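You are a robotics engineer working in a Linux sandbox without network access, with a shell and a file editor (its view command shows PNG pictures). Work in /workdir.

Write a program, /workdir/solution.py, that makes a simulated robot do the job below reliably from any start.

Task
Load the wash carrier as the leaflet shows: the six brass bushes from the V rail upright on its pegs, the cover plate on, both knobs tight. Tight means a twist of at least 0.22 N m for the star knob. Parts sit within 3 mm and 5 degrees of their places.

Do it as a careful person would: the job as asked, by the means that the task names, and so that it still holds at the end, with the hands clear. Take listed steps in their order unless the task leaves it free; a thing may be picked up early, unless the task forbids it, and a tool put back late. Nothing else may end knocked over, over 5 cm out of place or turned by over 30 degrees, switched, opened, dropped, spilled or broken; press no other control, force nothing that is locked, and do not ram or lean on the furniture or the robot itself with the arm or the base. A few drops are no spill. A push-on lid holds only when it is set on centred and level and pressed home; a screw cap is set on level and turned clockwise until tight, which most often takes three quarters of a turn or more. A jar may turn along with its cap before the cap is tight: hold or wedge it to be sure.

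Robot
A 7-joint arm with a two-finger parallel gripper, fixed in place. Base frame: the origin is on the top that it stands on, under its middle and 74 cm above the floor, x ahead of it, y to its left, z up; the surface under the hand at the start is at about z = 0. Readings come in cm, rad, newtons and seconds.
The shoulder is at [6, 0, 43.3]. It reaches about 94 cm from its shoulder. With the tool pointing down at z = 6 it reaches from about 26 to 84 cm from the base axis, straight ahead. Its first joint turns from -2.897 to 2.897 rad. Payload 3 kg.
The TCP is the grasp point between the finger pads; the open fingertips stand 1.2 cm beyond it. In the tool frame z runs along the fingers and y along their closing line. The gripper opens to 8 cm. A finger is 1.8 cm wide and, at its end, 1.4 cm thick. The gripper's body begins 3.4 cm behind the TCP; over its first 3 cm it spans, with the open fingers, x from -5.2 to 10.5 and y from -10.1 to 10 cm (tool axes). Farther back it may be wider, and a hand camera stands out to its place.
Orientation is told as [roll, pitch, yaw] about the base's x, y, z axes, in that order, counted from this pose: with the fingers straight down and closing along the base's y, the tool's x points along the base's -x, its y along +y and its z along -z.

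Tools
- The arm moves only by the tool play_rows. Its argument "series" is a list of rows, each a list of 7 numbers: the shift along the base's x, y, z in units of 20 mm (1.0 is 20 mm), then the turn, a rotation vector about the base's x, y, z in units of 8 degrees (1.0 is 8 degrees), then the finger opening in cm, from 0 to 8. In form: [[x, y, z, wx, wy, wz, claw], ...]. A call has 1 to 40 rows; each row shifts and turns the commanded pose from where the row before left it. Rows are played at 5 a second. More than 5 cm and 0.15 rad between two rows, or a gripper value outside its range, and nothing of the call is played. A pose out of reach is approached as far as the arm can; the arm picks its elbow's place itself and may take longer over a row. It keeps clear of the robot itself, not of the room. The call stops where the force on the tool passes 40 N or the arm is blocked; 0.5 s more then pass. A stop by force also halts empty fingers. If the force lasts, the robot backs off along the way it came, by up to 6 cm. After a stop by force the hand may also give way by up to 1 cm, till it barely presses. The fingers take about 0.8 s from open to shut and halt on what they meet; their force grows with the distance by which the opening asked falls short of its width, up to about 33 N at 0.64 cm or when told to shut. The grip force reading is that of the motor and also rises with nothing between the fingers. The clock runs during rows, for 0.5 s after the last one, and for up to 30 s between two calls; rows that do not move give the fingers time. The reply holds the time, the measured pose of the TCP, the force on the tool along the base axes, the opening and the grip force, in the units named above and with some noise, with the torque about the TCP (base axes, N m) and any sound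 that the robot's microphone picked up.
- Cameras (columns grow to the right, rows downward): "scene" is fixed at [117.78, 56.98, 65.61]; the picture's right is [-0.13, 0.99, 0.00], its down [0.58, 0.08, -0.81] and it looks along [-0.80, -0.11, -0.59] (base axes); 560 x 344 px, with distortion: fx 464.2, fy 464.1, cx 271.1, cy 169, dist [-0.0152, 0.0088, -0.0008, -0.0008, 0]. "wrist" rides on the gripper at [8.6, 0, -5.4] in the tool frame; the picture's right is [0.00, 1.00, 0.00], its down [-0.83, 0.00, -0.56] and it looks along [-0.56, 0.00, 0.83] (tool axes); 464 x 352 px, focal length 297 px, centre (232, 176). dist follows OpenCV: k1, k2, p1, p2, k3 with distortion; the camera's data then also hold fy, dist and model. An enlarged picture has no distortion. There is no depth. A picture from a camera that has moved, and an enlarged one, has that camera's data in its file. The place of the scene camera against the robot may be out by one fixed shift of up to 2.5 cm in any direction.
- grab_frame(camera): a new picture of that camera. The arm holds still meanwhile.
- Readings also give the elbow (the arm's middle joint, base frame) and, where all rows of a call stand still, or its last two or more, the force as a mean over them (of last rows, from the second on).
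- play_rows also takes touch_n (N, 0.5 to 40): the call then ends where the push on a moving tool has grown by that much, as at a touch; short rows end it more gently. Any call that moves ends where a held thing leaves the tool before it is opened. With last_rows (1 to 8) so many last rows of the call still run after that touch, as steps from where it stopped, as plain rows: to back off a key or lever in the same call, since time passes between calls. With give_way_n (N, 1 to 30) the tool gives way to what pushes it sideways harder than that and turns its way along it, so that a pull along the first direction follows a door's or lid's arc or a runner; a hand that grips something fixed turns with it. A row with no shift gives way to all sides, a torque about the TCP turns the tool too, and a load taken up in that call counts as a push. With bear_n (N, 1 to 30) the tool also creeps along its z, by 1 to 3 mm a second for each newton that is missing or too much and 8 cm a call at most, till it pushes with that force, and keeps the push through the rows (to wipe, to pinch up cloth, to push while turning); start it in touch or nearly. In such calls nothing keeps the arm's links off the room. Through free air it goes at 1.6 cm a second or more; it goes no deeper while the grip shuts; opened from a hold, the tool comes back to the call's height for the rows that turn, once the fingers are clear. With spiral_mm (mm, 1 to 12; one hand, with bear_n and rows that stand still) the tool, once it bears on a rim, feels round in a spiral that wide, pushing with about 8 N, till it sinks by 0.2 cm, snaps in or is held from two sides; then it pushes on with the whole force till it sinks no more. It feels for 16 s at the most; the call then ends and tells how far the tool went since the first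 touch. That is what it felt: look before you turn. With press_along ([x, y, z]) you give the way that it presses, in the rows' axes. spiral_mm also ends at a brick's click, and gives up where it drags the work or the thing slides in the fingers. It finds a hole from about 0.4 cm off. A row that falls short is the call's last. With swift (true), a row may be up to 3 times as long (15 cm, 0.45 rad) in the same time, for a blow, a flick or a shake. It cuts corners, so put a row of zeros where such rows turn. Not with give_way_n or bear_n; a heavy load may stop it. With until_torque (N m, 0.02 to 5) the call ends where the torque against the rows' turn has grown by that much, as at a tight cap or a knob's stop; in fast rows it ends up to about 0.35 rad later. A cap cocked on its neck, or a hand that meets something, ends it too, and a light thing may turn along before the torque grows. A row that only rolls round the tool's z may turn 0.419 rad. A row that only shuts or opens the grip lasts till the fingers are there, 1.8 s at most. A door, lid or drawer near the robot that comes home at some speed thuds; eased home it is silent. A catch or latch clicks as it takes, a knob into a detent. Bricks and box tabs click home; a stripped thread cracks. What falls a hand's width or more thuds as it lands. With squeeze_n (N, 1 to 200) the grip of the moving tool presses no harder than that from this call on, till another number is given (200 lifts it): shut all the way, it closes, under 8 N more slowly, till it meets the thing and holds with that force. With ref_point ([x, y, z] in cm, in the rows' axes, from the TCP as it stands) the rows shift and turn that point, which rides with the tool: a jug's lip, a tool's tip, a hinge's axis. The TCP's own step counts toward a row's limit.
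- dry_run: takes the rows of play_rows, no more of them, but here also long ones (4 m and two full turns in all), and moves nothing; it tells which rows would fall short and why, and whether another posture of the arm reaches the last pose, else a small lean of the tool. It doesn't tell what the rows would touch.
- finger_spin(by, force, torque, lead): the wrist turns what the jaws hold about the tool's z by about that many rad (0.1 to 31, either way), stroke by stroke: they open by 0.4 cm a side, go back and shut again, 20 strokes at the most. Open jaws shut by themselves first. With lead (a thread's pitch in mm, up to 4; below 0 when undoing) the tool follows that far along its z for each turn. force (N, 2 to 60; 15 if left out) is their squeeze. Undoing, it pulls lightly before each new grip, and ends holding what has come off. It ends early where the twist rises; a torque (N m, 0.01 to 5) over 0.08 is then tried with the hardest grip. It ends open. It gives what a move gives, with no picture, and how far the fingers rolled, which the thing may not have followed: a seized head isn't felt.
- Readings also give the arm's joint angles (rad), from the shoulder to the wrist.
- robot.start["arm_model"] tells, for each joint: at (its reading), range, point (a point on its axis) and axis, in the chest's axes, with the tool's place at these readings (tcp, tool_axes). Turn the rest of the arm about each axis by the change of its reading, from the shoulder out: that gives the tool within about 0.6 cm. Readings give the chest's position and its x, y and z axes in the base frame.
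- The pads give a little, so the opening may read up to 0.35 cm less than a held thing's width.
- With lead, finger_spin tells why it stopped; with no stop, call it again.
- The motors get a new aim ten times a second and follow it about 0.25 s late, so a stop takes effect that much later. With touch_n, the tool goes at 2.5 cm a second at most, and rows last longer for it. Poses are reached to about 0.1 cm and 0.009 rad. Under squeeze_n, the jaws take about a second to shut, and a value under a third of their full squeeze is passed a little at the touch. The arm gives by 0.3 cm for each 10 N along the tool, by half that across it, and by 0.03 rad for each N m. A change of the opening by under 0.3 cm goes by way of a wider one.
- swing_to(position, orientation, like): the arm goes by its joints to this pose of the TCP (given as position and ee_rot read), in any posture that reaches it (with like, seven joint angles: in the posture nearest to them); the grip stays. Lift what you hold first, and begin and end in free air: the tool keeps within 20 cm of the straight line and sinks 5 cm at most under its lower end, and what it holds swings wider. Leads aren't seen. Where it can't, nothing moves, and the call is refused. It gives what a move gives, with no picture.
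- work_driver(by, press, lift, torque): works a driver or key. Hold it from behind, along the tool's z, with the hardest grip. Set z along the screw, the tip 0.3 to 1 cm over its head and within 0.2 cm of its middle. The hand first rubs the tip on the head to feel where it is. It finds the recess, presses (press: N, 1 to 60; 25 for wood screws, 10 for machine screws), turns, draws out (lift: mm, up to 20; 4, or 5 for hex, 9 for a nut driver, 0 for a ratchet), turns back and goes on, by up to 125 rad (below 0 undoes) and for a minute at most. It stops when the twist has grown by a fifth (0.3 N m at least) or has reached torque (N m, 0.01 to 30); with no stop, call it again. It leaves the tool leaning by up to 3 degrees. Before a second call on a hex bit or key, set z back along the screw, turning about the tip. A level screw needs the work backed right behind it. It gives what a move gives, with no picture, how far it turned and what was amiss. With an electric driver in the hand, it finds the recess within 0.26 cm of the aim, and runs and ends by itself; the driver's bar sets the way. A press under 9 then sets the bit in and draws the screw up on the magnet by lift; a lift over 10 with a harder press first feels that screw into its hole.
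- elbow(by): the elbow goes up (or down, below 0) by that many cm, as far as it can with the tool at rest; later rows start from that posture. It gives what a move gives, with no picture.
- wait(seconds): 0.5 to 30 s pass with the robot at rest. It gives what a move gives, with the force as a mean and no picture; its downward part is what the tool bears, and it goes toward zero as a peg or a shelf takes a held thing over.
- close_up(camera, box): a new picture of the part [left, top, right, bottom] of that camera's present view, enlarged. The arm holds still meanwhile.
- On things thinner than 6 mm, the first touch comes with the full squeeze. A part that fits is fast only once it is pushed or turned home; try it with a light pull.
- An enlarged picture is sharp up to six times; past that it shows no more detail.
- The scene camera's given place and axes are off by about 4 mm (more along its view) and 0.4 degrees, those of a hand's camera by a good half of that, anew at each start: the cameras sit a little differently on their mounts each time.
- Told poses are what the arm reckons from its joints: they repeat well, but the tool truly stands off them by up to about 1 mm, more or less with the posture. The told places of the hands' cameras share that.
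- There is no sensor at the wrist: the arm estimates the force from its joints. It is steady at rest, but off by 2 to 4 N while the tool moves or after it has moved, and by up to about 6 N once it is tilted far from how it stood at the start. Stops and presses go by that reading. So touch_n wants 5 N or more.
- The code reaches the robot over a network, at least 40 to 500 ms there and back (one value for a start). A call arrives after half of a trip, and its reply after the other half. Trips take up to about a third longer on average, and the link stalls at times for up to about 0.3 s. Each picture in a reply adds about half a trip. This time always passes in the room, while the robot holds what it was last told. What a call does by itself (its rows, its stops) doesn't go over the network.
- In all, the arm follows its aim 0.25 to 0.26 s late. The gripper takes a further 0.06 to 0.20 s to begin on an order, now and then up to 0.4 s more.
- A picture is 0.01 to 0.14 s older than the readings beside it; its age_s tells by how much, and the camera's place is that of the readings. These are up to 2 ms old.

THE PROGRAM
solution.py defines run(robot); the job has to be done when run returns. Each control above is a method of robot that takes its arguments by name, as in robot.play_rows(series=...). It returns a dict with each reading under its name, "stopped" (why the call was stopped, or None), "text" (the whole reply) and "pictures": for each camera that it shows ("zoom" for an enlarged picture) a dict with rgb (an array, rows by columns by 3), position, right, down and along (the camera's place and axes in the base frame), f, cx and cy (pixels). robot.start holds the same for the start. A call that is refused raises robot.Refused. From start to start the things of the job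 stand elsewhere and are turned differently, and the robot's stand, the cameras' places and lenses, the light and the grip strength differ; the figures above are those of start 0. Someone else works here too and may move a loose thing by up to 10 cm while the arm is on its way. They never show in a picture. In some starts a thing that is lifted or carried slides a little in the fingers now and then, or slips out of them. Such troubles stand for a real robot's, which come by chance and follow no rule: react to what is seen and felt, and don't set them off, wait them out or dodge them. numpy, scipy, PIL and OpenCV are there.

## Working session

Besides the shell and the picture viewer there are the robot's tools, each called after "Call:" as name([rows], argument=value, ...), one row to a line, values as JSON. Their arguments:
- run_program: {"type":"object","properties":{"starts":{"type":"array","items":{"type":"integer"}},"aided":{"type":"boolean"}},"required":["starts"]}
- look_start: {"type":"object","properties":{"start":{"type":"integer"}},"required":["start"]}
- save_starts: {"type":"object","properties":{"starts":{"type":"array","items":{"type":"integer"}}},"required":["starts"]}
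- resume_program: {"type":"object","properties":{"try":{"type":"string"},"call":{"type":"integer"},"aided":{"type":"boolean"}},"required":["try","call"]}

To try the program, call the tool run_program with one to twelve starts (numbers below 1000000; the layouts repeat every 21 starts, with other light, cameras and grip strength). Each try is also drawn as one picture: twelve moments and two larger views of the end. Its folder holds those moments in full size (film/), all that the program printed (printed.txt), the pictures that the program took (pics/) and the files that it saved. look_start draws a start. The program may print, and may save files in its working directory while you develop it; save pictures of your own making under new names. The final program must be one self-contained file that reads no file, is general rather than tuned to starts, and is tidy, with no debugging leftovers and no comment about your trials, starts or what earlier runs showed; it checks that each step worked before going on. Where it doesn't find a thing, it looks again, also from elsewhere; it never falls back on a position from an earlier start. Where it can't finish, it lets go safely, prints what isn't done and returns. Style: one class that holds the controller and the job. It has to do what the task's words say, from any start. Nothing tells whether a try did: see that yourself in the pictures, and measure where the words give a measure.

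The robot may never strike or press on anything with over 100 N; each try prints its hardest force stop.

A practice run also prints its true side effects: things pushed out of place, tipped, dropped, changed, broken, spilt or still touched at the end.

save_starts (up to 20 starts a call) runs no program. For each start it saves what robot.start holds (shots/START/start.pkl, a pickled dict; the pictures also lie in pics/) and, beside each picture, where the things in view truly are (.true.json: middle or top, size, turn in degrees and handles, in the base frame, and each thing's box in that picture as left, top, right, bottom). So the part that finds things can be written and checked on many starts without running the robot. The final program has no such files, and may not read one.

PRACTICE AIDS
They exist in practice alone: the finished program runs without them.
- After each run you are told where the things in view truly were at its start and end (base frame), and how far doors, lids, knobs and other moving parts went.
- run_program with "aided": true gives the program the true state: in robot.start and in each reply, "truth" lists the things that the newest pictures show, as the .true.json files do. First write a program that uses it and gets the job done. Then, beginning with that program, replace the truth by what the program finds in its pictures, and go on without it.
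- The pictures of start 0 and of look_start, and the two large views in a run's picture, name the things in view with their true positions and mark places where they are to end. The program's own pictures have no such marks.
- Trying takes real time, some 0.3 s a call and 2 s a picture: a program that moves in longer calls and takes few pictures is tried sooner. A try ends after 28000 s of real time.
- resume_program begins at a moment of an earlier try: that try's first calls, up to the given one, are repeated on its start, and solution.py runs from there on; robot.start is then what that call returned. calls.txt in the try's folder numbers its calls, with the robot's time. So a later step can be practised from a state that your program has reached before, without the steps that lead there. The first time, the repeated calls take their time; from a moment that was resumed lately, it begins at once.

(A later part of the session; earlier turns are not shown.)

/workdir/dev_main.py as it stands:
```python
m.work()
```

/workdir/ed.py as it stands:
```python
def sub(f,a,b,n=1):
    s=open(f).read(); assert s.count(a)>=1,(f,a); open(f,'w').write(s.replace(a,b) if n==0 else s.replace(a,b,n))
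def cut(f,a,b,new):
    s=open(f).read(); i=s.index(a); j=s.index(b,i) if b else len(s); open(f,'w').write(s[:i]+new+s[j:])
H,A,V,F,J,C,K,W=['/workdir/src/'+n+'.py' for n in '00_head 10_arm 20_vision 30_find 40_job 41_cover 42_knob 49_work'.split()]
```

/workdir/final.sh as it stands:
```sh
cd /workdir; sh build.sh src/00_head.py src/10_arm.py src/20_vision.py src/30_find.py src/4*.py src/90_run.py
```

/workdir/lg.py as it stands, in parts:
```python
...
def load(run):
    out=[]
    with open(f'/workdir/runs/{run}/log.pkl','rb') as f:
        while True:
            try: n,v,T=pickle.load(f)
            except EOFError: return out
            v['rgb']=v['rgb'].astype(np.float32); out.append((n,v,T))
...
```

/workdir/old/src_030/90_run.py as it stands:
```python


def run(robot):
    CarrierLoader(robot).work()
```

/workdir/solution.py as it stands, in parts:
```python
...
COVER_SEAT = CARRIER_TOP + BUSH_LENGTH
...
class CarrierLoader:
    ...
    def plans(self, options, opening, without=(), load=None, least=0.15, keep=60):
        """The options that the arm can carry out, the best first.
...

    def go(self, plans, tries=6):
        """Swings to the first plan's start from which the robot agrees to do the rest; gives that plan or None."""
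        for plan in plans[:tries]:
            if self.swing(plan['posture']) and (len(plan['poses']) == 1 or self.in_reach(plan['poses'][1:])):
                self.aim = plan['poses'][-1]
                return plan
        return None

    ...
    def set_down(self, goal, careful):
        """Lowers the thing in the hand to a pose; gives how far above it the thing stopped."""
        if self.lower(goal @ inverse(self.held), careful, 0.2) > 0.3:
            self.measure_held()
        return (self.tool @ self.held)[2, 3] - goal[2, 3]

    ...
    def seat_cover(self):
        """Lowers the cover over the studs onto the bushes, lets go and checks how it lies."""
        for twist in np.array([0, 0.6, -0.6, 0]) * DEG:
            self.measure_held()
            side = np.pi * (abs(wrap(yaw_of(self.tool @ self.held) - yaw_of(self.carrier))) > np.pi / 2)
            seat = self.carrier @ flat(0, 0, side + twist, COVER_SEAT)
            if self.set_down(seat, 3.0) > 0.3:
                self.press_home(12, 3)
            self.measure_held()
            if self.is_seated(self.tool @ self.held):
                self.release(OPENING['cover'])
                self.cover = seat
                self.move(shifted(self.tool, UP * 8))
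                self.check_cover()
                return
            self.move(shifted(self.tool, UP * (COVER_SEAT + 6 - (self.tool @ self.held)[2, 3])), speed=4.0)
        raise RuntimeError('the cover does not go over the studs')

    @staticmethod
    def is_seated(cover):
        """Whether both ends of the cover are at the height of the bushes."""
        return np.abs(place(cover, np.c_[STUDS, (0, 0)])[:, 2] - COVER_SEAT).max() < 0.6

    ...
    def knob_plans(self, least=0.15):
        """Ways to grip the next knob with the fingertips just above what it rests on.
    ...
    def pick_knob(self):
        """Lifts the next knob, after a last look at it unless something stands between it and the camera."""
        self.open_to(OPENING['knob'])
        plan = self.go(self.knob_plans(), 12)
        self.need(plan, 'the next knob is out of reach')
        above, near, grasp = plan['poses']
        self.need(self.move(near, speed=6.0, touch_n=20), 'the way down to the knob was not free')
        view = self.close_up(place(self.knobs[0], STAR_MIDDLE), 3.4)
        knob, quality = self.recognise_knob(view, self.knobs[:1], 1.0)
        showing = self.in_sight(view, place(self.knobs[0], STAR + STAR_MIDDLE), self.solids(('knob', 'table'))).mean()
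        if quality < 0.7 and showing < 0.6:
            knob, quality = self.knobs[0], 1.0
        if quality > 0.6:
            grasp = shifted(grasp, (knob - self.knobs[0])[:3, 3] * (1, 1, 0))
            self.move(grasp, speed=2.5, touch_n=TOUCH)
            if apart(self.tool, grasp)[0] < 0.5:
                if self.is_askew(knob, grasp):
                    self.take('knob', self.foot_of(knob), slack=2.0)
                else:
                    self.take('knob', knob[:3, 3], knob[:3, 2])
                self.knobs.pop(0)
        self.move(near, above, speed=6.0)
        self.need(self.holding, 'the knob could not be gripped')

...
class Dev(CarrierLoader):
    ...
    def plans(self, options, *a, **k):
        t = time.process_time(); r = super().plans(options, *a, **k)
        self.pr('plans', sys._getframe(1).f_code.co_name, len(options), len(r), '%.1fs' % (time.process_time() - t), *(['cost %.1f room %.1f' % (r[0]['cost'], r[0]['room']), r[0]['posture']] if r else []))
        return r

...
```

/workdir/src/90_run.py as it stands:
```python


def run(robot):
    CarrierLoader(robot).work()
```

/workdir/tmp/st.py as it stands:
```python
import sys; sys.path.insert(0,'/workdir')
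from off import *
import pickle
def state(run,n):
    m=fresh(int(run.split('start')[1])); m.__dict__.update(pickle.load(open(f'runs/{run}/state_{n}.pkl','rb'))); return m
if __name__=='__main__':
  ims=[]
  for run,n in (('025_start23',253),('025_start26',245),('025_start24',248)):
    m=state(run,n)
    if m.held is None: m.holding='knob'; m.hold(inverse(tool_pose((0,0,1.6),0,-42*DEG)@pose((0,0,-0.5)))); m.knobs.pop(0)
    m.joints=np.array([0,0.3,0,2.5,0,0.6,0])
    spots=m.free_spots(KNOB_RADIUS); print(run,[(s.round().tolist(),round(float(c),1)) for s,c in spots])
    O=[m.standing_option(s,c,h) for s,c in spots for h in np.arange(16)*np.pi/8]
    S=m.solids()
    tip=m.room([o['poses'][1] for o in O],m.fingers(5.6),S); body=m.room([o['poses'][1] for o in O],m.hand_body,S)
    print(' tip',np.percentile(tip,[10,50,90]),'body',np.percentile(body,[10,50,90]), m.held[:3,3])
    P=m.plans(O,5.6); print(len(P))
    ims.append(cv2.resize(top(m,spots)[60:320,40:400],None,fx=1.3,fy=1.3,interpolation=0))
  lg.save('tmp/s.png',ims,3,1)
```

```bash
cd /workdir; sed -n 430,520p runs/033_start58/log.txt | cut -c1-230; python - <<'E'
import pickle,glob
s=pickle.load(open(sorted(glob.glob('runs/033_start58/state_256.pkl'))[0],'rb'))
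print(s['low'],s['high'],s['shoulder'],s['carrier'],s['held'],s['joint_points'],s['joint_axes'])
E
```

```text
309 dry would fall short: row 15, 16 (row 15: the arm would meet the robot's body; short by 3.6 cm and 0.087 rad; another posture of the arm reaches the last pose)
310 swing_to REFUSED it found no way there; nothing moved
312 553s play_ start_knob<method  p [30.75, -5.56, 16.11] r [  0.11   0.23 -67.78] f [1.7, 2.3, 1.2] gap 3.46 28.9 
    fit measure_held 1.00 [30.7  -5.39 14.73] -68.12 by [-0.05  0.18  0.12]
    held knob True moved [ 0.16  0.02 -0.15] 0.0 at [30.7  -5.39 14.73] -67.8 tilt 0.2 true [30.7, -5.4, 15.7] 112.0 0
315 555s play_ lower<start_knob  p [30.88, -5.79, 12.53] r [ -0.11   0.11 -67.44] f [-0.1, 0.4, 0.1] gap 3.46 29.1 
316 558s play_ lower<start_knob {'touch_n': 13.0} p [30.83, -5.82, 11.0] r [ -0.11  -0.23 -67.49] f [-0.4, -1.9, 2.5] gap 3.46 29.5 stopped in row 9: the force on the tool changed by as much as was asked; the commanded pose now li
317 559s play_ grip<release  p [30.75, -5.69, 10.97] r [ -0.11  -0.23 -67.49] f [-1.0, -0.8, 1.4] gap 5.56 0.1 
318 561s play_ start_knob<method  p [30.78, -5.62, 16.05] r [  0.11  -0.11 -67.49] f [-1.3, -0.5, -0.9] gap 5.56 0.1 
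    plans look_at_knob 16 6 0.2s cost 5.4 room 0.8 [ 0.32  0.29 -0.73  2.69 -2.45 -0.3   0.9 ]
319 567s swing look_at_knob<look_at_knob  p [30.71, -5.54, 16.36] r [ 0.   -0.11 67.49] f [-1.0, 0.6, 1.1] gap 5.56 0.1 
    best look_at_knob 0.99
    fit look_at_knob 0.96 [30.83 -5.56  9.52] 51.69 by [-0.01 -0.04  0.  ]
    knob on stud [-13.8   0. ] [30.83 -5.56  9.52] gap 0.77 true [30.7, -5.6, 10.6] 112.0 0 cover true [44.5, -5.6, 10.3] -180.0 0
== 321 put_knob_on (1,)
    plans look_from 32 32 0.1s cost 0.6 room 12.6 [ 0.49  0.2  -0.01  2.62 -0.7   0.68 -0.45]
322 570s swing look_from<locate_knob  p [65.61, 13.66, 52.77] r [-58.9   -9.    86.29] f [1.2, -0.8, -2.7] gap 5.56 0.1 
323 572s swing look_from<locate_knob  p [39.98, 13.54, 16.66] r [ 0.   27.22 89.9 ] f [0.5, 3.7, -0.2] gap 5.56 0.1 
    fit recognise_knob 1.00 [39.96  8.66  0.04] 48.67 by [-0.04  0.01  0.04]
    fit recognise_knob 0.99 [40.01  8.85  0.11] -131.48 by [-1.2  -1.02 -0.6 ]
    fit recognise_knob 0.45 [39.08 11.68  1.69] -22.71 by [ 0.02  0.04 -0.11]
    fit recognise_knob 0.64 [39.96  8.66  3.05] 168.68 by [-0.04  0.01  0.85]
    plans knob_plans 384 60 2.9s cost 3.6 room 1.3 [ 0.44  0.18 -0.14  2.85  0.22  0.12  1.69]
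326 584s swing pick_knob<put_knob_on  p [39.99, 8.65, 15.0] r [ -0.11   0.11 -91.62] f [-1.8, 1.9, -1.8] gap 5.56 0.1 
328 588s play_ pick_knob<put_knob_on {'touch_n': 20} p [39.98, 8.66, 6.1] r [ -0.11   0.   -90.93] f [-0.6, 2.0, 2.2] gap 5.56 0.2 
    fit recognise_knob 0.96 [39.88  8.65  0.18] 48.79 by [-0.07  0.13  0.18]
330 591s play_ pick_knob<put_knob_on {'touch_n': 13.0} p [39.86, 8.5, 1.49] r [  0.17  -0.11 -91.27] f [-0.7, 0.3, 2.5] gap 5.56 0.0 
331 593s play_ grip<take  p [39.86, 8.5, 1.49] r [  0.17  -0.11 -91.27] f [-0.2, 0.7, 2.3] gap 3.41 29.8 
332 597s play_ pick_knob<put_knob_on  p [39.91, 8.64, 14.92] r [  0.11  -0.11 -91.27] f [0.1, 1.4, -1.8] gap 3.41 28.8 
== 332 start_knob (1,)
    plans start_knob 16 16 0.3s cost 0.2 room 1.7 [ 0.16  0.45 -0.24  2.28  0.24  0.43  1.69]
333 600s swing start_knob<method  p [58.35, -5.56, 16.0] r [  -0.11    0.11 -112.3 ] f [-2.3, -0.2, 0.3] gap 3.41 28.9 
    fit measure_held 0.92 [58.43 -5.4  14.7 ] -92.41 by [0.09 0.2  0.12]
    held knob True moved [ 0.18  0.01 -0.19] 0.0 at [58.43 -5.4  14.7 ] -112.3 tilt 0.3 true [58.4, -5.4, 15.6] -152.0 0
336 602s play_ lower<start_knob  p [58.36, -5.68, 12.39] r [   0.29   -0.52 -112.87] f [-0.1, 2.4, 0.7] gap 3.41 29.2 
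337 605s play_ lower<start_knob {'touch_n': 13.0} p [58.26, -5.63, 10.95] r [   0.17    0.11 -112.3 ] f [-1.0, 1.6, 2.4] gap 3.41 28.9 stopped in row 9: the force on the tool changed by as much as was asked; the commanded pose now
338 606s play_ grip<release  p [58.22, -5.73, 10.94] r [   0.23    0.   -112.41] f [-0.9, 3.4, 1.4] gap 5.6 0.1 
339 608s play_ start_knob<method  p [58.22, -5.69, 16.0] r [   0.17    0.   -112.3 ] f [-0.2, 0.1, -1.6] gap 5.6 0.0 
    plans look_at_knob 16 13 0.3s cost 0.4 room 0.8 [ 0.16  0.44 -0.24  2.29  0.24  0.44  0.51]
340 610s swing look_at_knob<look_at_knob  p [58.36, -5.51, 16.34] r [  0.     0.11 -45.09] f [-0.9, 1.6, -0.3] gap 5.6 0.0 
    best look_at_knob 0.98
    fit look_at_knob 0.98 [58.39 -5.53  9.52] -32.86 by [ 0.03 -0.06  0.  ]
    knob on stud [13.8  0. ] [58.39 -5.53  9.52] gap 0.77 true [58.3, -5.5, 10.6] -153.0 0 cover true [44.5, -5.6, 10.3] -180.0 0
== 342 tighten_knobs ()
== 342 run_down (0,)
    plans look_at_knob 1 1 0.1s cost 5.1 room 0.8 [ 0.32  0.29 -0.72  2.68 -2.45 -0.3   0.91]
343 614s swing look_at_knob<look_at_knob  p [68.59, -3.15, 56.09] r [-33.69 -52.08  29.39] f [2.0, -0.6, 1.5] gap 5.6 0.1 
344 617s swing look_at_knob<look_at_knob  p [30.82, -5.55, 16.42] r [-0.23 -0.11 67.38] f [0.7, -0.1, 0.0] gap 5.6 0.1 
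    best look_at_knob 0.99
    fit look_at_knob 0.96 [30.82 -5.55  9.53] 51.67 by [-0.01  0.01 -0.01]
    knob on stud [-13.73  -0.  ] [30.82 -5.55  9.53] gap 0.78 true [30.7, -5.6, 10.6] 112.0 0 cover true [44.5, -5.6, 10.3] -180.0 0
347 618s play_ lower<spin  p [30.83, -5.55, 15.09] r [ 0.4   0.   67.38] f [-0.5, 1.9, 0.5] gap 5.6 0.0 
348 620s play_ lower<spin {'touch_n': 13.0} p [30.82, -5.54, 11.64] r [-0.11  0.11 67.44] f [0.2, 1.3, 1.3] gap 5.6 0.0 
349 686s finge spin<run_down {'by': 16.0, 'force': 15, 'torque': 0.35, 'lead': 1.25} p [30.67, -5.59, 11.39] r [-0.29  0.8  50.31] f [-0.5, 0.5, 1.2] gap 5.16 0.0 
350 687s play_ grip<spin  p [30.68, -5.59, 11.39] r [-0.29  0.8  50.31] f [-0.5, 0.4, 1.3] gap 5.56 0.1 
351 689s play_ spin<run_down  p [30.67, -5.6, 15.38] r [-0.29  0.57 50.31] f [-0.4, 1.6, -1.2] gap 5.56 0.0 
    plans look_at_knob 1 1 0.1s cost 4.5 room 0.8 [ 0.32  0.29 -0.72  2.68 -2.45 -0.3   0.91]
352 690s swing look_at_knob<look_at_knob  p [30.83, -5.55, 16.38] r [ 0.17 -0.29 67.72] f [0.1, 1.8, 1.1] gap 5.56 0.0 
    best look_at_knob 0.99
    fit look_at_knob 0.96 [30.81 -5.58  9.26] 35.33 by [ 0.04 -0.05  0.08]
    knob on stud [-13.73  -0.  ] [30.81 -5.58  9.26] gap 0.51 true [30.7, -5.6, 10.2] -85.0 0 cover true [44.5, -5.6, 10.3] -180.0 0
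355 692s play_ lower<spin  p [30.82, -5.61, 14.88] r [-0.23  0.29 67.61] f [0.9, 0.6, 2.6] gap 5.56 0.1 
356 694s play_ lower<spin {'touch_n': 13.0} p [30.84, -5.58, 11.29] r [-0.23  0.29 67.49] f [-0.4, -0.1, 2.0] gap 5.56 0.1 
357 759s finge spin<run_down {'by': 16.0, 'force': 15, 'torque': 0.35, 'lead': 1.25} p [30.5, -5.54, 11.14] r [ 0.29  0.11 50.19] f [0.2, 1.1, 1.0] gap 5.36 0.0 
358 760s play_ grip<spin  p [30.5, -5.54, 11.13] r [ 0.29  0.11 50.19] f [0.0, 1.6, 0.5] gap 5.56 0.0 
359 762s play_ spin<run_down  p [30.5, -5.56, 15.23] r [ 0.29 -0.11 50.08] f [0.1, -0.8, -0.6] gap 5.56 0.2 
    plans look_at_knob 1 1 0.1s cost 4.4 room 0.8 [ 0.32  0.29 -0.72  2.68 -2.45 -0.3   0.91]
360 764s swing look_at_knob<look_at_knob  p [30.8, -5.57, 16.38] r [ 0.23 -0.17 67.72] f [-1.8, 0.6, -0.9] gap 5.56 0.1 
    best look_at_knob 0.97
    fit look_at_knob 0.97 [30.81 -5.55  8.94] 77.36 by [-0.02  0.   -0.12]
    knob on stud [-13.73  -0.  ] [30.81 -5.55  8.94] gap 0.19 true [30.7, -5.6, 9.9] 77.0 0 cover true [44.5, -5.6, 10.3] -180.0 0
363 766s play_ lower<spin  p [30.88, -5.54, 14.55] r [-0.23  0.17 67.61] f [-0.5, 2.5, 0.2] gap 5.56 0.1 
364 768s play_ lower<spin {'touch_n': 13.0} p [30.75, -5.56, 10.98] r [-0.23  0.17 67.61] f [-2.4, 1.7, 0.3] gap 5.56 0.0 
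365 786s finge spin<run_down {'by': 3.0273861603647254, 'force': 15, 'torque': 0.35, 'lead': 1.25} p [30.62, -5.59, 11.03] r [-0.52 -0.17 13.29] f [-1.7, 0.6, -0.9] gap 5.28 0.0 
366 786s play_ grip<spin  p [30.62, -5.59, 11.02] r [-0.52 -0.17 13.29] f [-1.8, 1.1, -0.7] gap 5.58 0.1 
367 788s play_ spin<run_down  p [30.6, -5.6, 14.97] r [-0.29 -0.11 13.41] f [-1.4, 1.5, -0.2] gap 5.58 0.1 
    plans look_at_knob 1 1 0.1s cost 4.9 room 0.8 [ 0.32  0.29 -0.72  2.68 -2.45 -0.3   0.91]
368 791s swing look_at_knob<look_at_knob  p [30.89, -5.52, 16.35] r [-0.23  0.   67.38] f [0.7, 1.0, 1.3] gap 5.58 0.1 
    best look_at_knob 0.98
    fit look_at_knob 0.96 [30.83 -5.56  8.84] 86.46 by [-0.    0.   -0.04]
    knob on stud [-13.73  -0.  ] [30.83 -5.56  8.84] gap 0.09 true [30.7, -5.6, 9.9] -94.0 0 cover true [44.5, -5.6, 10.3] -180.0 0
== 370 run_down (1,)
    plans look_at_knob 1 1 0.1s cost 0.8 room 0.8 [ 0.16  0.44 -0.24  2.29  0.24  0.44  0.51]
371 795s swing look_at_knob<look_at_knob  p [55.22, -8.8, 39.15] r [-19.31 -10.14  12.78] f [-1.4, 0.0, 2.1] gap 5.58 0.0 
372 797s swing look_at_knob<look_at_knob  p [58.44, -5.52, 16.34] r [  0.11  -0.23 -45.09] f [-1.0, 3.5, 0.4] gap 5.58 0.0 
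    best look_at_knob 0.98
    fit look_at_knob 0.98 [58.4  -5.52  9.55] -32.85 by [ 0.01  0.01 -0.11]
    knob on stud [13.83  0.03] [58.4  -5.52  9.55] gap 0.80 true [58.3, -5.5, 10.6] -153.0 0 cover true [44.5, -5.6, 10.3] -180.0 0
375 798s play_ lower<spin  p [58.34, -5.54, 15.2] r [ -0.11   0.23 -44.86] f [-0.1, 0.2, 0.7] gap 5.58 0.0 
376 801s play_ lower<spin {'touch_n': 13.0} p [58.4, -5.56, 11.6] r [  0.     0.   -45.38] f [-1.6, 0.5, 1.4] gap 5.58 0.0 
377 866s finge spin<run_down {'by': 16.0, 'force': 15, 'torque': 0.35, 'lead': 1.25} p [58.32, -5.45, 11.41] r [ -0.23   0.29 -62.51] f [-1.0, 2.1, 0.8] gap 5.26 0.1 
[-2.86234 -1.72788 -2.86234  0.10472 -2.86234 -0.57596 -3.64774] [2.86234 1.72788 2.86234 3.03687 2.86234 3.12414 2.07694] [ 5.98e+00 -1.24e-02  4.33e+01] [[ 9.99999589e-01 -9.06096784e-04  0.00000000e+00  4.45824538e+01]
 [ 9.06096784e-04  9.99999589e-01  0.00000000e+00 -5.58390729e+00]
 [ 0.00000000e+00  0.00000000e+00  1.00000000e+00  0.00000000e+00]
 [ 0.00000000e+00  0.00000000e+00  0.00000000e+00  1.00000000e+00]] [[-0.999998    0.          0.002       0.03984933]
 [ 0.          1.         -0.         -0.        ]
 [-0.002       0.         -0.999998    1.46008262]
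 [ 0.          0.          0.          1.        ]] [[ 5.9800000e+00 -1.2400000e-02  4.3300000e+01]
 [ 5.9800000e+00 -1.2400000e-02  4.3300000e+01]
 [ 8.2936000e-01 -1.6103400e+00  7.4440000e+01]
 [ 8.4904560e+00  1.1265960e+00  7.5850000e+01]
 [ 3.8024588e+01  1.1444784e+01  5.2110000e+01]
 [ 3.8024588e+01  1.1444784e+01  5.2110000e+01]
 [ 4.6335744e+01  1.4331460e+01  4.1410000e+01]] [[ 0.00000000e+00  0.00000000e+00  1.00000000e+00]
 [-2.96007729e-01  9.55185545e-01  0.00000000e+00]
 [-1.63024686e-01 -5.05361783e-02  9.85326873e-01]
 [-3.35038657e-01  9.42177628e-01 -7.10032758e-03]
 [ 6.16054663e-01  2.13342942e-01 -7.58262119e-01]
 [-3.27227159e-01  9.44945706e-01  0.00000000e+00]
 [-1.00039999e-04 -9.99599990e-05 -9.99999990e-01]]
```

```bash
cd /workdir; cat tmp/cases.py; cat off.py; grep -c REFUSED runs/03[0-3]_*/log.txt
```

```text
import sys,glob,json; sys.path.insert(0,'/workdir/tmp')
from st import *
SRC={0:'029_start21',1:'029_start22',2:'029_start23',3:'026_start24',4:'029_start25',5:'026_start26',6:'026_start27',7:'026_start28',8:'029_start29',9:'026_start30',10:'029_start31',11:'026_start32',12:'029_start33',13:'029_start34',14:'029_start35',15:'029_start36',16:'025_start37',17:'026_start38',18:'029_start39',19:'029_start40',20:'029_start21'}
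def at(layout,stage):
    run=SRC[layout]
    n=[int(l.split()[1]) for l in open(f'/workdir/runs/{run}/log.txt') if l.startswith('==') and stage in l][0]
    m=state(run,n); m.failed_poses=[]
    b=np.arctan2(*(m.carrier[:2,3]-m.shoulder[:2])[::-1])
    m.joints=np.array([b,0.1,0,2.3,0,0.9,0.0]); m.tool=m.chain(m.joints[None])[0][0]
    if layout==20:
        m.carrier=flat(42.7,39.4,46*DEG); m.knobs=[flat(29.3,16.7,0),flat(18.1,11.5,0)]
        m.cover=shifted(m.carrier,UP*COVER_SEAT) if m.cover_on else flat(60.4,64.9,157*DEG)
    return m
def pic(m,run,name,gap=7.1):
    j=json.load(open(f'/workdir/runs/{run}/pics/{name}.json')); j['rgb']=cv2.imread(f'/workdir/runs/{run}/pics/{name}.png')[...,::-1]
    axes=Rotation.from_matrix(np.c_[j['right'],j['down'],j['along']]).as_matrix()
    m.tool=pose(j['position'],axes)@inverse(m.camera_on_tool); m.gap=gap
    return m.as_view(j)
import sys; sys.path.insert(0,'/workdir')
import solution as S, fake, numpy as np, lg, cv2, time
from solution import *
np.set_printoptions(precision=2,suppress=True,linewidth=200)
def fresh(i):
    f=fake.Fake(i%21 if i%21<20 else 0,S); m=S.CarrierLoader(f); f.m=m; return m
def old(v,m):
    return {'rgb':v['rgb']*m.gain,'told':v['told'],'focal':float(np.ravel(v['focal'])[0]),'centre':v['centre'],'open':v['open'].astype(np.float32),'tool':v.get('tool')}
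def xyw(f): return None if f is None else np.array([*f[:3,3],yaw_of(f)/DEG])
def draw(m,v,parts,frame,im=None,col=(255,0,0)):
    im=np.clip(v['rgb'],0,255).astype(np.uint8).copy() if im is None else im
    for o in parts:
        e=o(place(inverse(frame),m.eye(v)[:3,3]))
        for p in m.project(v,place(frame,e[:,:3])): cv2.circle(im,tuple(np.clip(p*8,-9999,99999).round().astype(int)),7,col,-1,cv2.LINE_AA,3)
    return im
def top(m,spots=()):
    im=np.zeros((*CHART.shape[:2],3),np.uint8); im[m.mat]=(40,120,60)
    im[distance_to(m.solids(('table','clutter')),CHART+UP*0.3)<0]=(200,200,200)
    if m.clutter: im[distance_to(m.clutter,CHART+UP*0.3)<0]=(200,80,0)
    for k in m.knobs: im[np.linalg.norm(CHART-k[:3,3],axis=2)<2]=(255,0,255)
    for k in m.bushes: im[np.linalg.norm((CHART-k[:3,3])[...,:2],axis=2)<2]=(255,200,0)
    for s,c in spots: im[np.linalg.norm(CHART[...,:2]-s,axis=2)<0.8]=(0,255,255)
    return im
def views(run):
    return lg.load(run)
def restore(run,entry):
    n,v,T=entry; m=fresh(int(run.split('start')[1])); m.__dict__.update(v['state']); m.tool=v['tool']
    v={**v,'rgb':v['rgb']*m.gain,'open':v['open'].astype(np.float32)}; m.view=v
    return m,v
runs/030_start0/log.txt:5
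runs/030_start1/log.txt:1
runs/030_start11/log.txt:1
runs/030_start12/log.txt:0
runs/030_start2/log.txt:0
runs/030_start3/log.txt:0
runs/030_start4/log.txt:1
runs/030_start5/log.txt:6
runs/030_start6/log.txt:0
runs/030_start7/log.txt:0
runs/030_start8/log.txt:0
runs/030_start9/log.txt:0
runs/032_start41/log.txt:0
runs/032_start42/log.txt:0
runs/032_start44/log.txt:0
runs/032_start46/log.txt:0
runs/032_start49/log.txt:0
runs/032_start50/log.txt:0
runs/032_start53/log.txt:0
runs/032_start58/log.txt:0
runs/033_start41/log.txt:0
runs/033_start42/log.txt:0
runs/033_start45/log.txt:0
runs/033_start53/log.txt:0
runs/033_start54/log.txt:0
runs/033_start55/log.txt:0
runs/033_start56/log.txt:0
runs/033_start57/log.txt:1
runs/033_start58/log.txt:11
runs/033_start59/log.txt:0
runs/033_start60/log.txt:1
runs/033_start61/log.txt:4
```

```bash
cd /workdir; for f in runs/03[03]_*/log.txt runs/029_*/log.txt; do echo -n "$(basename $(dirname $f)): "; awk '/== .* seat_cover/{on=1} /== .* (put_knob_on|let_go|park)/{on=0} on && /held cover/{match($0,/at \[[^]]*\]/); s=substr($0,RSTART,RLENGTH); n=split(s,a,/[] []+/); printf "%s(t%s) ", a[4], gensub(/.*tilt ([0-9.]+).*/,"\\1",1)} on && /press_home/{printf "PRESS "} on && /fit fit_cover/{match($0,/\[[^]]*\]/); s=substr($0,RSTART,RLENGTH); split(s,a,/[] []+/); printf "final %s ", a[4]}' $f; echo; done 2>&1 | head -60
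```

```text
030_start0: 
030_start1: 
030_start11: 
030_start12: 
030_start2: 
030_start3: 
030_start4: 
030_start5: 
030_start6: 
030_start7: 
030_start8: 
030_start9: 
033_start41: 14.06(t0.5) 8.11(t0.1) final 8.09 
033_start42: 13.98(t0.5) 8.14(t0.2) final 8.08 
033_start45: 14.09(t0.7) 8.11(t0.2) final 8.14 
033_start53: 14.14(t0.5) 8.08(t0.1) final 8.16 
033_start54: 14.12(t0.5) 8.42(t1.4) PRESS 8.14(t0.1) final 8.14 
033_start55: 14.(t0.3) 8.05(t0.3) final 8.15 
033_start56: 14.03(t0.3) 8.11(t0.1) final 8.11 
033_start57: 14.16(t0.5) 8.37(t1.3) final 8.37 14.22(t0.5) 8.72(t0.1) PRESS 8.1(t0.1) final 8.12 
033_start58: 14.16(t0.6) 8.15(t0.1) final 8.1 
033_start59: 14.01(t0.4) 8.11(t0.1) final 8.08 
033_start60: 14.15(t0.3) 8.12(t0.1) final 8.12 
033_start61: 13.87(t0.4) 8.67(t0.4) PRESS 8.07(t0.4) final 8.11 
029_start21: 14.02(t0.3) 8.11(t0.1) final 8.11 
029_start22: 14.01(t0.5) 10.32(t0.3) PRESS 8.72(t0.4) 14.08(t0.3) 8.75(t0.3) PRESS 8.13(t0.2) final 8.08 
029_start23: 14.12(t0.6) 8.71(t0.1) PRESS 8.09(t0.2) final 8.08 
029_start25: 14.07(t0.4) 8.1(t0.1) final 8.11 
029_start29: 14.16(t0.4) 8.08(t0.2) final 8.16 
029_start31: 14.12(t0.2) 8.12(t0.1) final 8.1 
029_start33: 14.18(t0.5) 8.09(t0.0) final 8.1 
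029_start34: 14.17(t0.2) 8.18(t0.3) final 8.12 
029_start35: 14.1(t0.5) 8.1(t0.0) final 8.09 
029_start36: 14.12(t0.6) 8.11(t0.3) final 8.09 
029_start39: 14.05(t0.2) 8.3(t0.7) final 8.1 
029_start40: 14.05(t0.7) 8.15(t0.2) final 8.12 
```

```bash
cd /workdir; python - <<'E'
from ed import *
sub(C,"if self.set_down(seat, 3.0) > 0.3:","if self.set_down(seat, 3.0) > 0.15:")
sub(C,"if self.is_seated(self.tool @ self.held):","if self.is_seated(self.tool @ self.held, 0.4):")
sub(C,"def is_seated(cover):","def is_seated(cover, slack=0.6):")
sub(C,"- COVER_SEAT).max() < 0.6","- COVER_SEAT).max() < slack")
sub(A,"def go(self, plans, tries=6):","def go(self, plans):")
sub(A,"for plan in plans[:tries]:","for plan in plans[:12]:")
sub(K,"self.go(self.knob_plans(), 12)","self.go(self.knob_plans())")
E
grep -n "self.go(" src/*.py | cut -c1-150; sh final.sh; awk 'length>120{print FILENAME": "FNR}' solution.py; wc -l solution.py; python -m pyflakes solution.py 2>&1 | head; python - <<'E'
import re,ast
s=open('/workdir/solution.py').read()
t=ast.parse(s)
names=set()
for n in ast.walk(t):
    if isinstance(n,ast.FunctionDef): names.add(n.name)
for n in t.body:
    if isinstance(n,ast.Assign):
        for x in ast.walk(n.targets[0]):
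            if isinstance(x,ast.Name): names.add(x.id)
for n in ast.walk(t):
    if isinstance(n,ast.Attribute) and isinstance(n.ctx,ast.Store): names.add(n.attr)
print([n for n in names if len(re.findall(r'\b'+n+r'\b',s))<2])
print(re.findall(r'open\(|import \w+',s))
E
```

```text
src/20_vision.py:99:        return self.picture() if self.go(self.plans(options, self.opening, load=self.load, least=2.0)) else None
src/40_job.py:102:            plan = self.go(plans)
src/40_job.py:165:        plan = self.go(self.plans(options, 8.0, ('bush',)))
src/40_job.py:182:        plan = self.go(self.plans([{'cost': 0, 'poses': [tool_pose(top + UP * 8, heading), tool_pose(top, heading)]}
src/40_job.py:197:        plan = self.go(self.plans(options, OPENING['peg'], ('pegs',)))
src/41_cover.py:90:        plan = self.go(plans)
src/42_knob.py:123:        plan = self.go(self.knob_plans())
src/42_knob.py:149:        plan = self.go(self.plans(options, OPENING['knob'], ('plate',)))
src/42_knob.py:172:        plan = self.go(self.plans(options, self.opening, ('studs',)))
1930 solution.py
python3.13: No module named pyflakes
['__init__']
['import collections', 'import contextlib', 'import copy', 'import functools', 'import itertools', 'import cv2', 'import numpy', 'import ndimage', 'import least_squares', 'import Rotation']
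```

```bash
cd /workdir; cp solution.py old/final_034.py
```

```text
(no output)
```

Call:
run_program(starts=[62,63,64,65,66,67,68,69,70,71,72,73])

```text
start 62: the program ran to its end; ended at 1256 s after 418 calls; force stops 0; side effects: none; picture: runs/034_start62/film.png
truly, at the start (base frame, cm): wash carrier middle [42.7, 39.4, 5.2], turned 46.0 degrees; brass bush middle [9.9, 31.1, 5.9], turned 135.0 degrees; brass bush middle [15.3, 36.5, 5.9], turned 135.0 degrees; brass bush middle [20.6, 41.9, 5.9], turned 135.0 degrees; brass bush middle [26.0, 47.2, 5.9], turned 135.0 degrees; brass bush middle [31.4, 52.6, 5.9], turned 135.0 degrees; brass bush middle [36.8, 58.0, 5.9], turned 135.0 degrees; blue cover plate middle [60.4, 64.9, 2.2], turned 157.0 degrees; star knob middle [29.3, 16.7, 1.1], turned -72.0 degrees; star knob middle [18.1, 11.5, 1.1], turned 10.0 degrees
truly, at the end (base frame, cm): wash carrier middle [42.7, 39.4, 5.2], turned 46.0 degrees; brass bush middle [51.8, 42.7, 4.8], turned 92.0 degrees; brass bush middle [45.9, 36.5, 4.8], turned -178.0 degrees; brass bush middle [39.8, 30.3, 4.8], turned 137.0 degrees; brass bush middle [45.6, 48.6, 4.8], turned -178.0 degrees; brass bush middle [39.7, 42.4, 4.8], turned -179.0 degrees; brass bush middle [33.6, 36.2, 4.8], turned 136.0 degrees; blue cover plate middle [42.6, 39.3, 10.3], turned -134.0 degrees; star knob middle [52.2, 49.4, 9.8], turned 151.0 degrees; star knob middle [33.2, 29.4, 9.8], turned 15.0 degrees
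Done: the bushes stand on their pegs, the cover is on and both knobs are tight.

start 63: the program ran to its end; ended at 1048 s after 390 calls; force stops 0; side effects: none; picture: runs/034_start63/film.png
truly, at the start (base frame, cm): wash carrier middle [42.3, 37.1, 5.2], turned 31.0 degrees; brass bush middle [9.9, 31.1, 5.9], turned 135.0 degrees; brass bush middle [15.3, 36.5, 5.9], turned 135.0 degrees; brass bush middle [20.6, 41.9, 5.9], turned 135.0 degrees; brass bush middle [26.0, 47.2, 5.9], turned 135.0 degrees; brass bush middle [31.4, 52.6, 5.9], turned 135.0 degrees; brass bush middle [36.8, 58.0, 5.9], turned 135.0 degrees; blue cover plate middle [55.2, 67.1, 2.2], turned 129.0 degrees; star knob middle [27.8, 17.9, 1.1], turned 103.0 degrees; star knob middle [21.0, 23.1, 1.1], turned 85.0 degrees; leaflet middle [6.6, 54.9, 13.3], turned 45.0 degrees
truly, at the end (base frame, cm): wash carrier middle [42.3, 37.0, 5.2], turned 31.0 degrees; brass bush middle [51.9, 37.8, 4.8], turned -104.0 degrees; brass bush middle [44.5, 33.4, 4.8], turned 166.0 degrees; brass bush middle [37.2, 29.0, 4.8], turned 127.0 degrees; brass bush middle [47.5, 45.1, 4.8], turned 166.0 degrees; brass bush middle [40.0, 40.7, 4.8], turned 166.0 degrees; brass bush middle [32.7, 36.3, 4.8], turned 121.0 degrees; blue cover plate middle [42.2, 37.0, 10.3], turned -149.0 degrees; star knob middle [54.1, 44.2, 9.8], turned -19.0 degrees; star knob middle [30.5, 29.9, 9.8], turned 87.0 degrees
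Done: the bushes stand on their pegs, the cover is on and both knobs are tight.

start 64: the program ran to its end; ended at 1110 s after 383 calls; force stops 0; side effects: none; picture: runs/034_start64/film.png
truly, at the start (base frame, cm): wash carrier middle [23.4, -43.7, 5.2], turned -48.0 degrees; brass bush middle [24.0, -17.0, 5.9], turned 45.0 degrees; brass bush middle [29.4, -22.3, 5.9], turned 45.0 degrees; brass bush middle [34.8, -27.7, 5.9], turned 45.0 degrees; brass bush middle [40.2, -33.1, 5.9], turned 45.0 degrees; brass bush middle [45.5, -38.5, 5.9], turned 45.0 degrees; brass bush middle [50.9, -43.8, 5.9], turned 45.0 degrees; blue cover plate middle [49.0, -66.7, 2.2], turned -53.0 degrees; star knob middle [27.2, -11.6, 1.1], turned 55.0 degrees; star knob middle [9.6, -21.7, 1.1], turned -121.0 degrees; leaflet middle [53.0, -15.6, 13.3], turned -39.0 degrees
truly, at the end (base frame, cm): wash carrier middle [23.3, -43.8, 5.2], turned -48.0 degrees; brass bush middle [25.9, -53.0, 4.8], turned 177.0 degrees; brass bush middle [20.1, -46.6, 4.8], turned 87.0 degrees; brass bush middle [14.4, -40.2, 4.8], turned 87.0 degrees; brass bush middle [32.3, -47.3, 4.8], turned 132.0 degrees; brass bush middle [26.5, -41.0, 4.8], turned 88.0 degrees; brass bush middle [20.8, -34.6, 4.8], turned -138.0 degrees; blue cover plate middle [23.2, -43.8, 10.3], turned 132.0 degrees; star knob middle [32.6, -54.0, 9.8], turned -16.0 degrees; star knob middle [14.1, -33.5, 9.8], turned -118.0 degrees
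Done: the bushes stand on their pegs, the cover is on and both knobs are tight.

start 65: the program ran to its end; ended at 1047 s after 404 calls; force stops 0; side effects: none; picture: runs/034_start65/film.png
truly, at the start (base frame, cm): wash carrier middle [47.4, -12.6, 5.2], turned -1.0 degrees; brass bush middle [29.0, 5.0, 5.9], turned 90.0 degrees; brass bush middle [36.6, 5.0, 5.9], turned 90.0 degrees; brass bush middle [44.2, 5.0, 5.9], turned 90.0 degrees; brass bush middle [51.8, 5.0, 5.9], turned 90.0 degrees; brass bush middle [59.4, 5.0, 5.9], turned 90.0 degrees; brass bush middle [67.0, 5.0, 5.9], turned 90.0 degrees; blue cover plate middle [90.4, 0.0, 2.2], turned -129.0 degrees; star knob middle [27.4, -4.5, 1.1], turned 132.0 degrees; star knob middle [16.1, -13.1, 1.1], turned -68.0 degrees
truly, at the end (base frame, cm): wash carrier middle [47.4, -12.6, 5.2], turned -1.0 degrees; brass bush middle [55.9, -17.2, 4.8], turned -136.0 degrees; brass bush middle [47.4, -17.0, 4.8], turned -131.0 degrees; brass bush middle [38.7, -16.9, 4.8], turned -91.0 degrees; brass bush middle [56.2, -8.5, 4.8], turned -46.0 degrees; brass bush middle [47.5, -8.4, 4.8], turned -136.0 degrees; brass bush middle [38.9, -8.2, 4.8], turned -136.0 degrees; blue cover plate middle [47.3, -12.7, 10.3], turned -1.0 degrees; star knob middle [33.6, -12.4, 9.8], turned 158.0 degrees; star knob middle [61.2, -12.9, 9.8], turned -172.0 degrees; leaflet middle [51.3, 31.3, 13.3], turned 2.0 degrees
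Done: the bushes stand on their pegs, the cover is on and both knobs are tight.

start 66: the program ran to its end; ended at 1756 s after 812 calls; force stops 11, the hardest at 40 N; side effects: none; picture: runs/034_start66/film.png
truly, at the start (base frame, cm): wash carrier middle [47.0, -12.0, 5.2], turned 2.0 degrees; brass bush middle [29.0, 5.0, 5.9], turned 90.0 degrees; brass bush middle [36.6, 5.0, 5.9], turned 90.0 degrees; brass bush middle [44.2, 5.0, 5.9], turned 90.0 degrees; brass bush middle [51.8, 5.0, 5.9], turned 90.0 degrees; brass bush middle [59.4, 5.0, 5.9], turned 90.0 degrees; brass bush middle [67.0, 5.0, 5.9], turned 90.0 degrees; blue cover plate middle [87.9, -15.8, 2.2], turned -178.0 degrees; star knob middle [21.7, -15.2, 1.1], turned 77.0 degrees; star knob middle [22.6, -9.2, 1.1], turned -5.0 degrees
truly, at the end (base frame, cm): wash carrier middle [47.0, -12.0, 5.2], turned 2.0 degrees; brass bush middle [55.8, -15.9, 4.8], turned 47.0 degrees; brass bush middle [38.7, -16.6, 4.8], turned 93.0 degrees; brass bush middle [75.1, -4.0, 3.4], turned -112.0 degrees; brass bush middle [55.5, -7.4, 4.8], turned 137.0 degrees; brass bush middle [46.8, -7.7, 4.8], turned 47.0 degrees; brass bush middle [38.3, -8.1, 4.8], turned 94.0 degrees; blue cover plate middle [87.9, -15.8, 2.2], turned -178.0 degrees; star knob middle [21.7, -15.2, 1.1], turned 77.0 degrees; star knob middle [80.6, -0.1, 1.1], turned -49.0 degrees; safety goggles middle [96.0, 30.5, 3.7], turned -15.0 degrees; nail brush middle [79.0, 33.5, 1.7], turned 70.0 degrees; leaflet middle [48.7, 27.4, 13.3], turned -6.0 degrees
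Setback: not all bushes sit on their pegs.
Setback: the way down was not free.
Setback: the way down was not free.
Setback: the way down was not free.
Setback: the way down was not free.
Setback: a bush is missing.
Setback: the way down was not free.
Setback: the way down was not free.
Setback: the way down was not free.
Setback: the way down was not free.
Setback: the way down was not free.
Setback: the way down was not free.
Setback: the way down was not free.
Not done: 3 bushes to load, the cover to put on, 2 knobs to put on, the knobs to tighten.

start 67: the program ran to its end; ended at 1268 s after 466 calls; force stops 0; side effects: none; picture: runs/034_start67/film.png
truly, at the start (base frame, cm): wash carrier middle [25.8, -42.7, 5.2], turned -32.0 degrees; brass bush middle [24.0, -17.0, 5.9], turned 45.0 degrees; brass bush middle [29.4, -22.3, 5.9], turned 45.0 degrees; brass bush middle [34.8, -27.7, 5.9], turned 45.0 degrees; brass bush middle [40.2, -33.1, 5.9], turned 45.0 degrees; brass bush middle [45.5, -38.5, 5.9], turned 45.0 degrees; brass bush middle [50.9, -43.8, 5.9], turned 45.0 degrees; blue cover plate middle [55.5, -68.0, 2.2], turned -136.0 degrees; star knob middle [2.8, -23.9, 1.1], turned -74.0 degrees; star knob middle [9.5, -28.6, 1.1], turned 127.0 degrees
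truly, at the end (base frame, cm): wash carrier middle [25.8, -42.7, 5.2], turned -32.0 degrees; brass bush middle [30.8, -51.0, 4.8], turned 13.0 degrees; brass bush middle [23.5, -46.4, 4.8], turned 13.0 degrees; brass bush middle [16.3, -41.7, 4.8], turned 59.0 degrees; brass bush middle [35.3, -43.7, 4.8], turned 103.0 degrees; brass bush middle [28.1, -39.2, 4.8], turned 13.0 degrees; brass bush middle [20.9, -34.5, 4.8], turned 13.0 degrees; blue cover plate middle [25.8, -42.8, 10.3], turned 148.0 degrees; star knob middle [14.1, -35.3, 9.8], turned -49.0 degrees; star knob middle [37.5, -50.1, 9.8], turned -47.0 degrees
Setback: the knob slipped out of the fingers.
Setback: what looked like a knob is none, or has been moved.
Done: the bushes stand on their pegs, the cover is on and both knobs are tight.

start 68: the program ran to its end; ended at 1152 s after 443 calls; force stops 0; side effects: none; picture: runs/034_start68/film.png
truly, at the start (base frame, cm): wash carrier middle [33.9, -39.7, 5.2], turned 136.0 degrees; brass bush middle [31.1, -9.9, 5.9], turned 45.0 degrees; brass bush middle [36.5, -15.3, 5.9], turned 45.0 degrees; brass bush middle [41.9, -20.6, 5.9], turned 45.0 degrees; brass bush middle [47.2, -26.0, 5.9], turned 45.0 degrees; brass bush middle [52.6, -31.4, 5.9], turned 45.0 degrees; brass bush middle [58.0, -36.8, 5.9], turned 45.0 degrees; blue cover plate middle [59.6, -63.7, 2.2], turned 123.0 degrees; star knob middle [24.6, -2.1, 1.1], turned 13.0 degrees; star knob middle [15.4, -16.5, 1.1], turned 79.0 degrees; leaflet middle [58.8, -7.1, 13.3], turned -47.0 degrees
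truly, at the end (base frame, cm): wash carrier middle [33.9, -39.7, 5.2], turned 136.0 degrees; brass bush middle [37.1, -48.8, 4.8], turned -178.0 degrees; brass bush middle [30.9, -42.8, 4.8], turned 46.0 degrees; brass bush middle [24.7, -36.9, 4.8], turned -134.0 degrees; brass bush middle [43.0, -42.6, 4.8], turned 136.0 degrees; brass bush middle [36.8, -36.7, 4.8], turned -178.0 degrees; brass bush middle [30.6, -30.7, 4.8], turned 1.0 degrees; blue cover plate middle [33.8, -39.8, 10.3], turned -44.0 degrees; star knob middle [23.9, -30.2, 9.8], turned -129.0 degrees; star knob middle [43.8, -49.3, 9.8], turned 70.0 degrees; leaflet middle [58.8, -7.1, 13.3], turned -47.0 degrees
Setback: the next peg is out of reach.
Done: the bushes stand on their pegs, the cover is on and both knobs are tight.

start 69: the program ran to its end; ended at 1040 s after 376 calls; force stops 0; side effects: none; picture: runs/034_start69/film.png
truly, at the start (base frame, cm): wash carrier middle [55.1, -12.3, 5.2], turned -16.0 degrees; brass bush middle [29.0, 5.0, 5.9], turned 90.0 degrees; brass bush middle [36.6, 5.0, 5.9], turned 90.0 degrees; brass bush middle [44.2, 5.0, 5.9], turned 90.0 degrees; brass bush middle [51.8, 5.0, 5.9], turned 90.0 degrees; brass bush middle [59.4, 5.0, 5.9], turned 90.0 degrees; brass bush middle [67.0, 5.0, 5.9], turned 90.0 degrees; blue cover plate middle [90.0, -7.6, 2.2], turned 1.0 degrees; star knob middle [32.7, -13.6, 1.1], turned -165.0 degrees; star knob middle [29.6, 14.9, 1.1], turned 111.0 degrees; leaflet middle [50.7, 31.0, 13.3], turned 0.0 degrees
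truly, at the end (base frame, cm): wash carrier middle [55.1, -12.3, 5.2], turned -16.0 degrees; brass bush middle [62.2, -18.9, 4.8], turned 29.0 degrees; brass bush middle [53.9, -16.4, 4.8], turned 119.0 degrees; brass bush middle [45.7, -14.0, 4.8], turned 74.0 degrees; brass bush middle [64.6, -10.6, 4.8], turned 118.0 degrees; brass bush middle [56.2, -8.1, 4.8], turned 119.0 degrees; brass bush middle [48.1, -5.8, 4.8], turned 74.0 degrees; blue cover plate middle [55.0, -12.2, 10.3], turned -16.0 degrees; star knob middle [68.3, -16.2, 9.8], turned 104.0 degrees; star knob middle [41.8, -8.4, 9.8], turned 52.0 degrees
Done: the bushes stand on their pegs, the cover is on and both knobs are tight.

start 70: the program ran to its end; ended at 1157 s after 435 calls; force stops 0; side effects: none; picture: runs/034_start70/film.png
truly, at the start (base frame, cm): wash carrier middle [48.1, -3.4, 5.2], turned 1.0 degrees; brass bush middle [29.0, 15.0, 5.9], turned 90.0 degrees; brass bush middle [36.6, 15.0, 5.9], turned 90.0 degrees; brass bush middle [44.2, 15.0, 5.9], turned 90.0 degrees; brass bush middle [51.8, 15.0, 5.9], turned 90.0 degrees; brass bush middle [59.4, 15.0, 5.9], turned 90.0 degrees; brass bush middle [67.0, 15.0, 5.9], turned 90.0 degrees; blue cover plate middle [91.2, 5.4, 2.2], turned -128.0 degrees; star knob middle [25.8, 5.1, 1.1], turned 165.0 degrees; star knob middle [27.5, -6.4, 1.1], turned 154.0 degrees; leaflet middle [49.7, 35.7, 13.3], turned -11.0 degrees; work gloves middle [6.2, 39.1, 1.3], turned 8.0 degrees
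truly, at the end (base frame, cm): wash carrier middle [48.0, -3.4, 5.2], turned 1.0 degrees; brass bush middle [56.7, -7.5, 4.8], turned 46.0 degrees; brass bush middle [48.1, -7.7, 4.8], turned 46.0 degrees; brass bush middle [39.5, -7.8, 4.8], turned 91.0 degrees; brass bush middle [56.6, 1.1, 4.8], turned -44.0 degrees; brass bush middle [48.0, 0.8, 4.8], turned -134.0 degrees; brass bush middle [39.4, 0.7, 4.8], turned -89.0 degrees; blue cover plate middle [47.9, -3.5, 10.3], turned 1.0 degrees; star knob middle [34.2, -3.6, 9.8], turned 132.0 degrees; star knob middle [61.8, -3.2, 9.8], turned 47.0 degrees
Setback: the knob could not be gripped.
Done: the bushes stand on their pegs, the cover is on and both knobs are tight.

start 71: the program ran to its end; ended at 1004 s after 390 calls; force stops 0; side effects: none; picture: runs/034_start71/film.png
truly, at the start (base frame, cm): wash carrier middle [21.2, -49.1, 5.2], turned -50.0 degrees; brass bush middle [20.5, -20.5, 5.9], turned 45.0 degrees; brass bush middle [25.9, -25.9, 5.9], turned 45.0 degrees; brass bush middle [31.3, -31.3, 5.9], turned 45.0 degrees; brass bush middle [36.6, -36.6, 5.9], turned 45.0 degrees; brass bush middle [42.0, -42.0, 5.9], turned 45.0 degrees; brass bush middle [47.4, -47.4, 5.9], turned 45.0 degrees; blue cover plate middle [45.1, -73.8, 2.2], turned -49.0 degrees; star knob middle [5.2, -32.9, 1.1], turned 40.0 degrees; star knob middle [-2.5, -23.1, 1.1], turned 162.0 degrees; leaflet middle [47.9, -21.9, 13.3], turned -45.0 degrees
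truly, at the end (base frame, cm): wash carrier middle [21.2, -49.1, 5.2], turned -50.0 degrees; brass bush middle [23.3, -58.5, 4.8], turned 174.0 degrees; brass bush middle [17.9, -51.9, 4.8], turned 174.0 degrees; brass bush middle [12.4, -45.3, 4.8], turned -141.0 degrees; brass bush middle [29.9, -53.0, 4.8], turned -96.0 degrees; brass bush middle [24.5, -46.4, 4.8], turned 174.0 degrees; brass bush middle [19.0, -39.7, 4.8], turned 174.0 degrees; blue cover plate middle [21.3, -49.0, 10.3], turned -50.0 degrees; star knob middle [30.0, -59.7, 9.8], turned 24.0 degrees; star knob middle [12.4, -38.5, 9.8], turned 167.0 degrees
Done: the bushes stand on their pegs, the cover is on and both knobs are tight.

start 72: the program ran to its end; ended at 1088 s after 388 calls; force stops 0; side effects: none; picture: runs/034_start72/film.png
truly, at the start (base frame, cm): wash carrier middle [27.3, -41.2, 5.2], turned -43.0 degrees; brass bush middle [27.6, -13.4, 5.9], turned 45.0 degrees; brass bush middle [33.0, -18.8, 5.9], turned 45.0 degrees; brass bush middle [38.3, -24.2, 5.9], turned 45.0 degrees; brass bush middle [43.7, -29.6, 5.9], turned 45.0 degrees; brass bush middle [49.1, -34.9, 5.9], turned 45.0 degrees; brass bush middle [54.4, -40.3, 5.9], turned 45.0 degrees; blue cover plate middle [55.0, -67.8, 2.2], turned 138.0 degrees; star knob middle [9.0, -28.9, 1.1], turned -171.0 degrees; star knob middle [30.8, -2.1, 1.1], turned -98.0 degrees; leaflet middle [55.7, -18.9, 13.3], turned -45.0 degrees
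truly, at the end (base frame, cm): wash carrier middle [27.3, -41.2, 5.2], turned -43.0 degrees; brass bush middle [30.8, -50.1, 4.8], turned 2.0 degrees; brass bush middle [24.5, -44.3, 4.8], turned 2.0 degrees; brass bush middle [18.2, -38.5, 4.8], turned 47.0 degrees; brass bush middle [36.7, -43.9, 4.8], turned 92.0 degrees; brass bush middle [30.3, -38.0, 4.8], turned 2.0 degrees; brass bush middle [24.0, -32.2, 4.8], turned 2.0 degrees; blue cover plate middle [27.4, -41.2, 10.3], turned 137.0 degrees; star knob middle [17.2, -31.8, 9.8], turned -133.0 degrees; star knob middle [37.5, -50.6, 9.8], turned 147.0 degrees
Done: the bushes stand on their pegs, the cover is on and both knobs are tight.

start 73: the program ran to its end; ended at 1042 s after 372 calls; force stops 0; side effects: none; picture: runs/034_start73/film.png
truly, at the start (base frame, cm): wash carrier middle [49.3, -10.4, 5.2], turned 1.0 degrees; brass bush middle [29.0, 5.0, 5.9], turned 90.0 degrees; brass bush middle [36.6, 5.0, 5.9], turned 90.0 degrees; brass bush middle [44.2, 5.0, 5.9], turned 90.0 degrees; brass bush middle [51.8, 5.0, 5.9], turned 90.0 degrees; brass bush middle [59.4, 5.0, 5.9], turned 90.0 degrees; brass bush middle [67.0, 5.0, 5.9], turned 90.0 degrees; blue cover plate middle [90.5, -2.8, 2.2], turned -18.0 degrees; star knob middle [22.7, -23.8, 1.1], turned -63.0 degrees; star knob middle [23.0, -12.3, 1.1], turned 52.0 degrees; leaflet middle [46.9, 22.0, 13.3], turned 6.0 degrees; work gloves middle [6.2, 29.1, 1.3], turned 8.0 degrees
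truly, at the end (base frame, cm): wash carrier middle [49.2, -10.4, 5.2], turned 1.0 degrees; brass bush middle [57.9, -14.6, 4.8], turned -135.0 degrees; brass bush middle [49.3, -14.8, 4.8], turned -44.0 degrees; brass bush middle [40.7, -14.9, 4.8], turned -89.0 degrees; brass bush middle [57.9, -6.1, 4.8], turned -45.0 degrees; brass bush middle [49.1, -6.2, 4.8], turned -44.0 degrees; brass bush middle [40.6, -6.3, 4.8], turned -89.0 degrees; blue cover plate middle [49.2, -10.4, 10.3], turned -180.0 degrees; star knob middle [63.0, -10.2, 9.8], turned -149.0 degrees; star knob middle [35.4, -10.5, 9.8], turned 82.0 degrees; leaflet middle [46.9, 22.0, 13.3], turned 6.0 degrees
Done: the bushes stand on their pegs, the cover is on and both knobs are tight.
```

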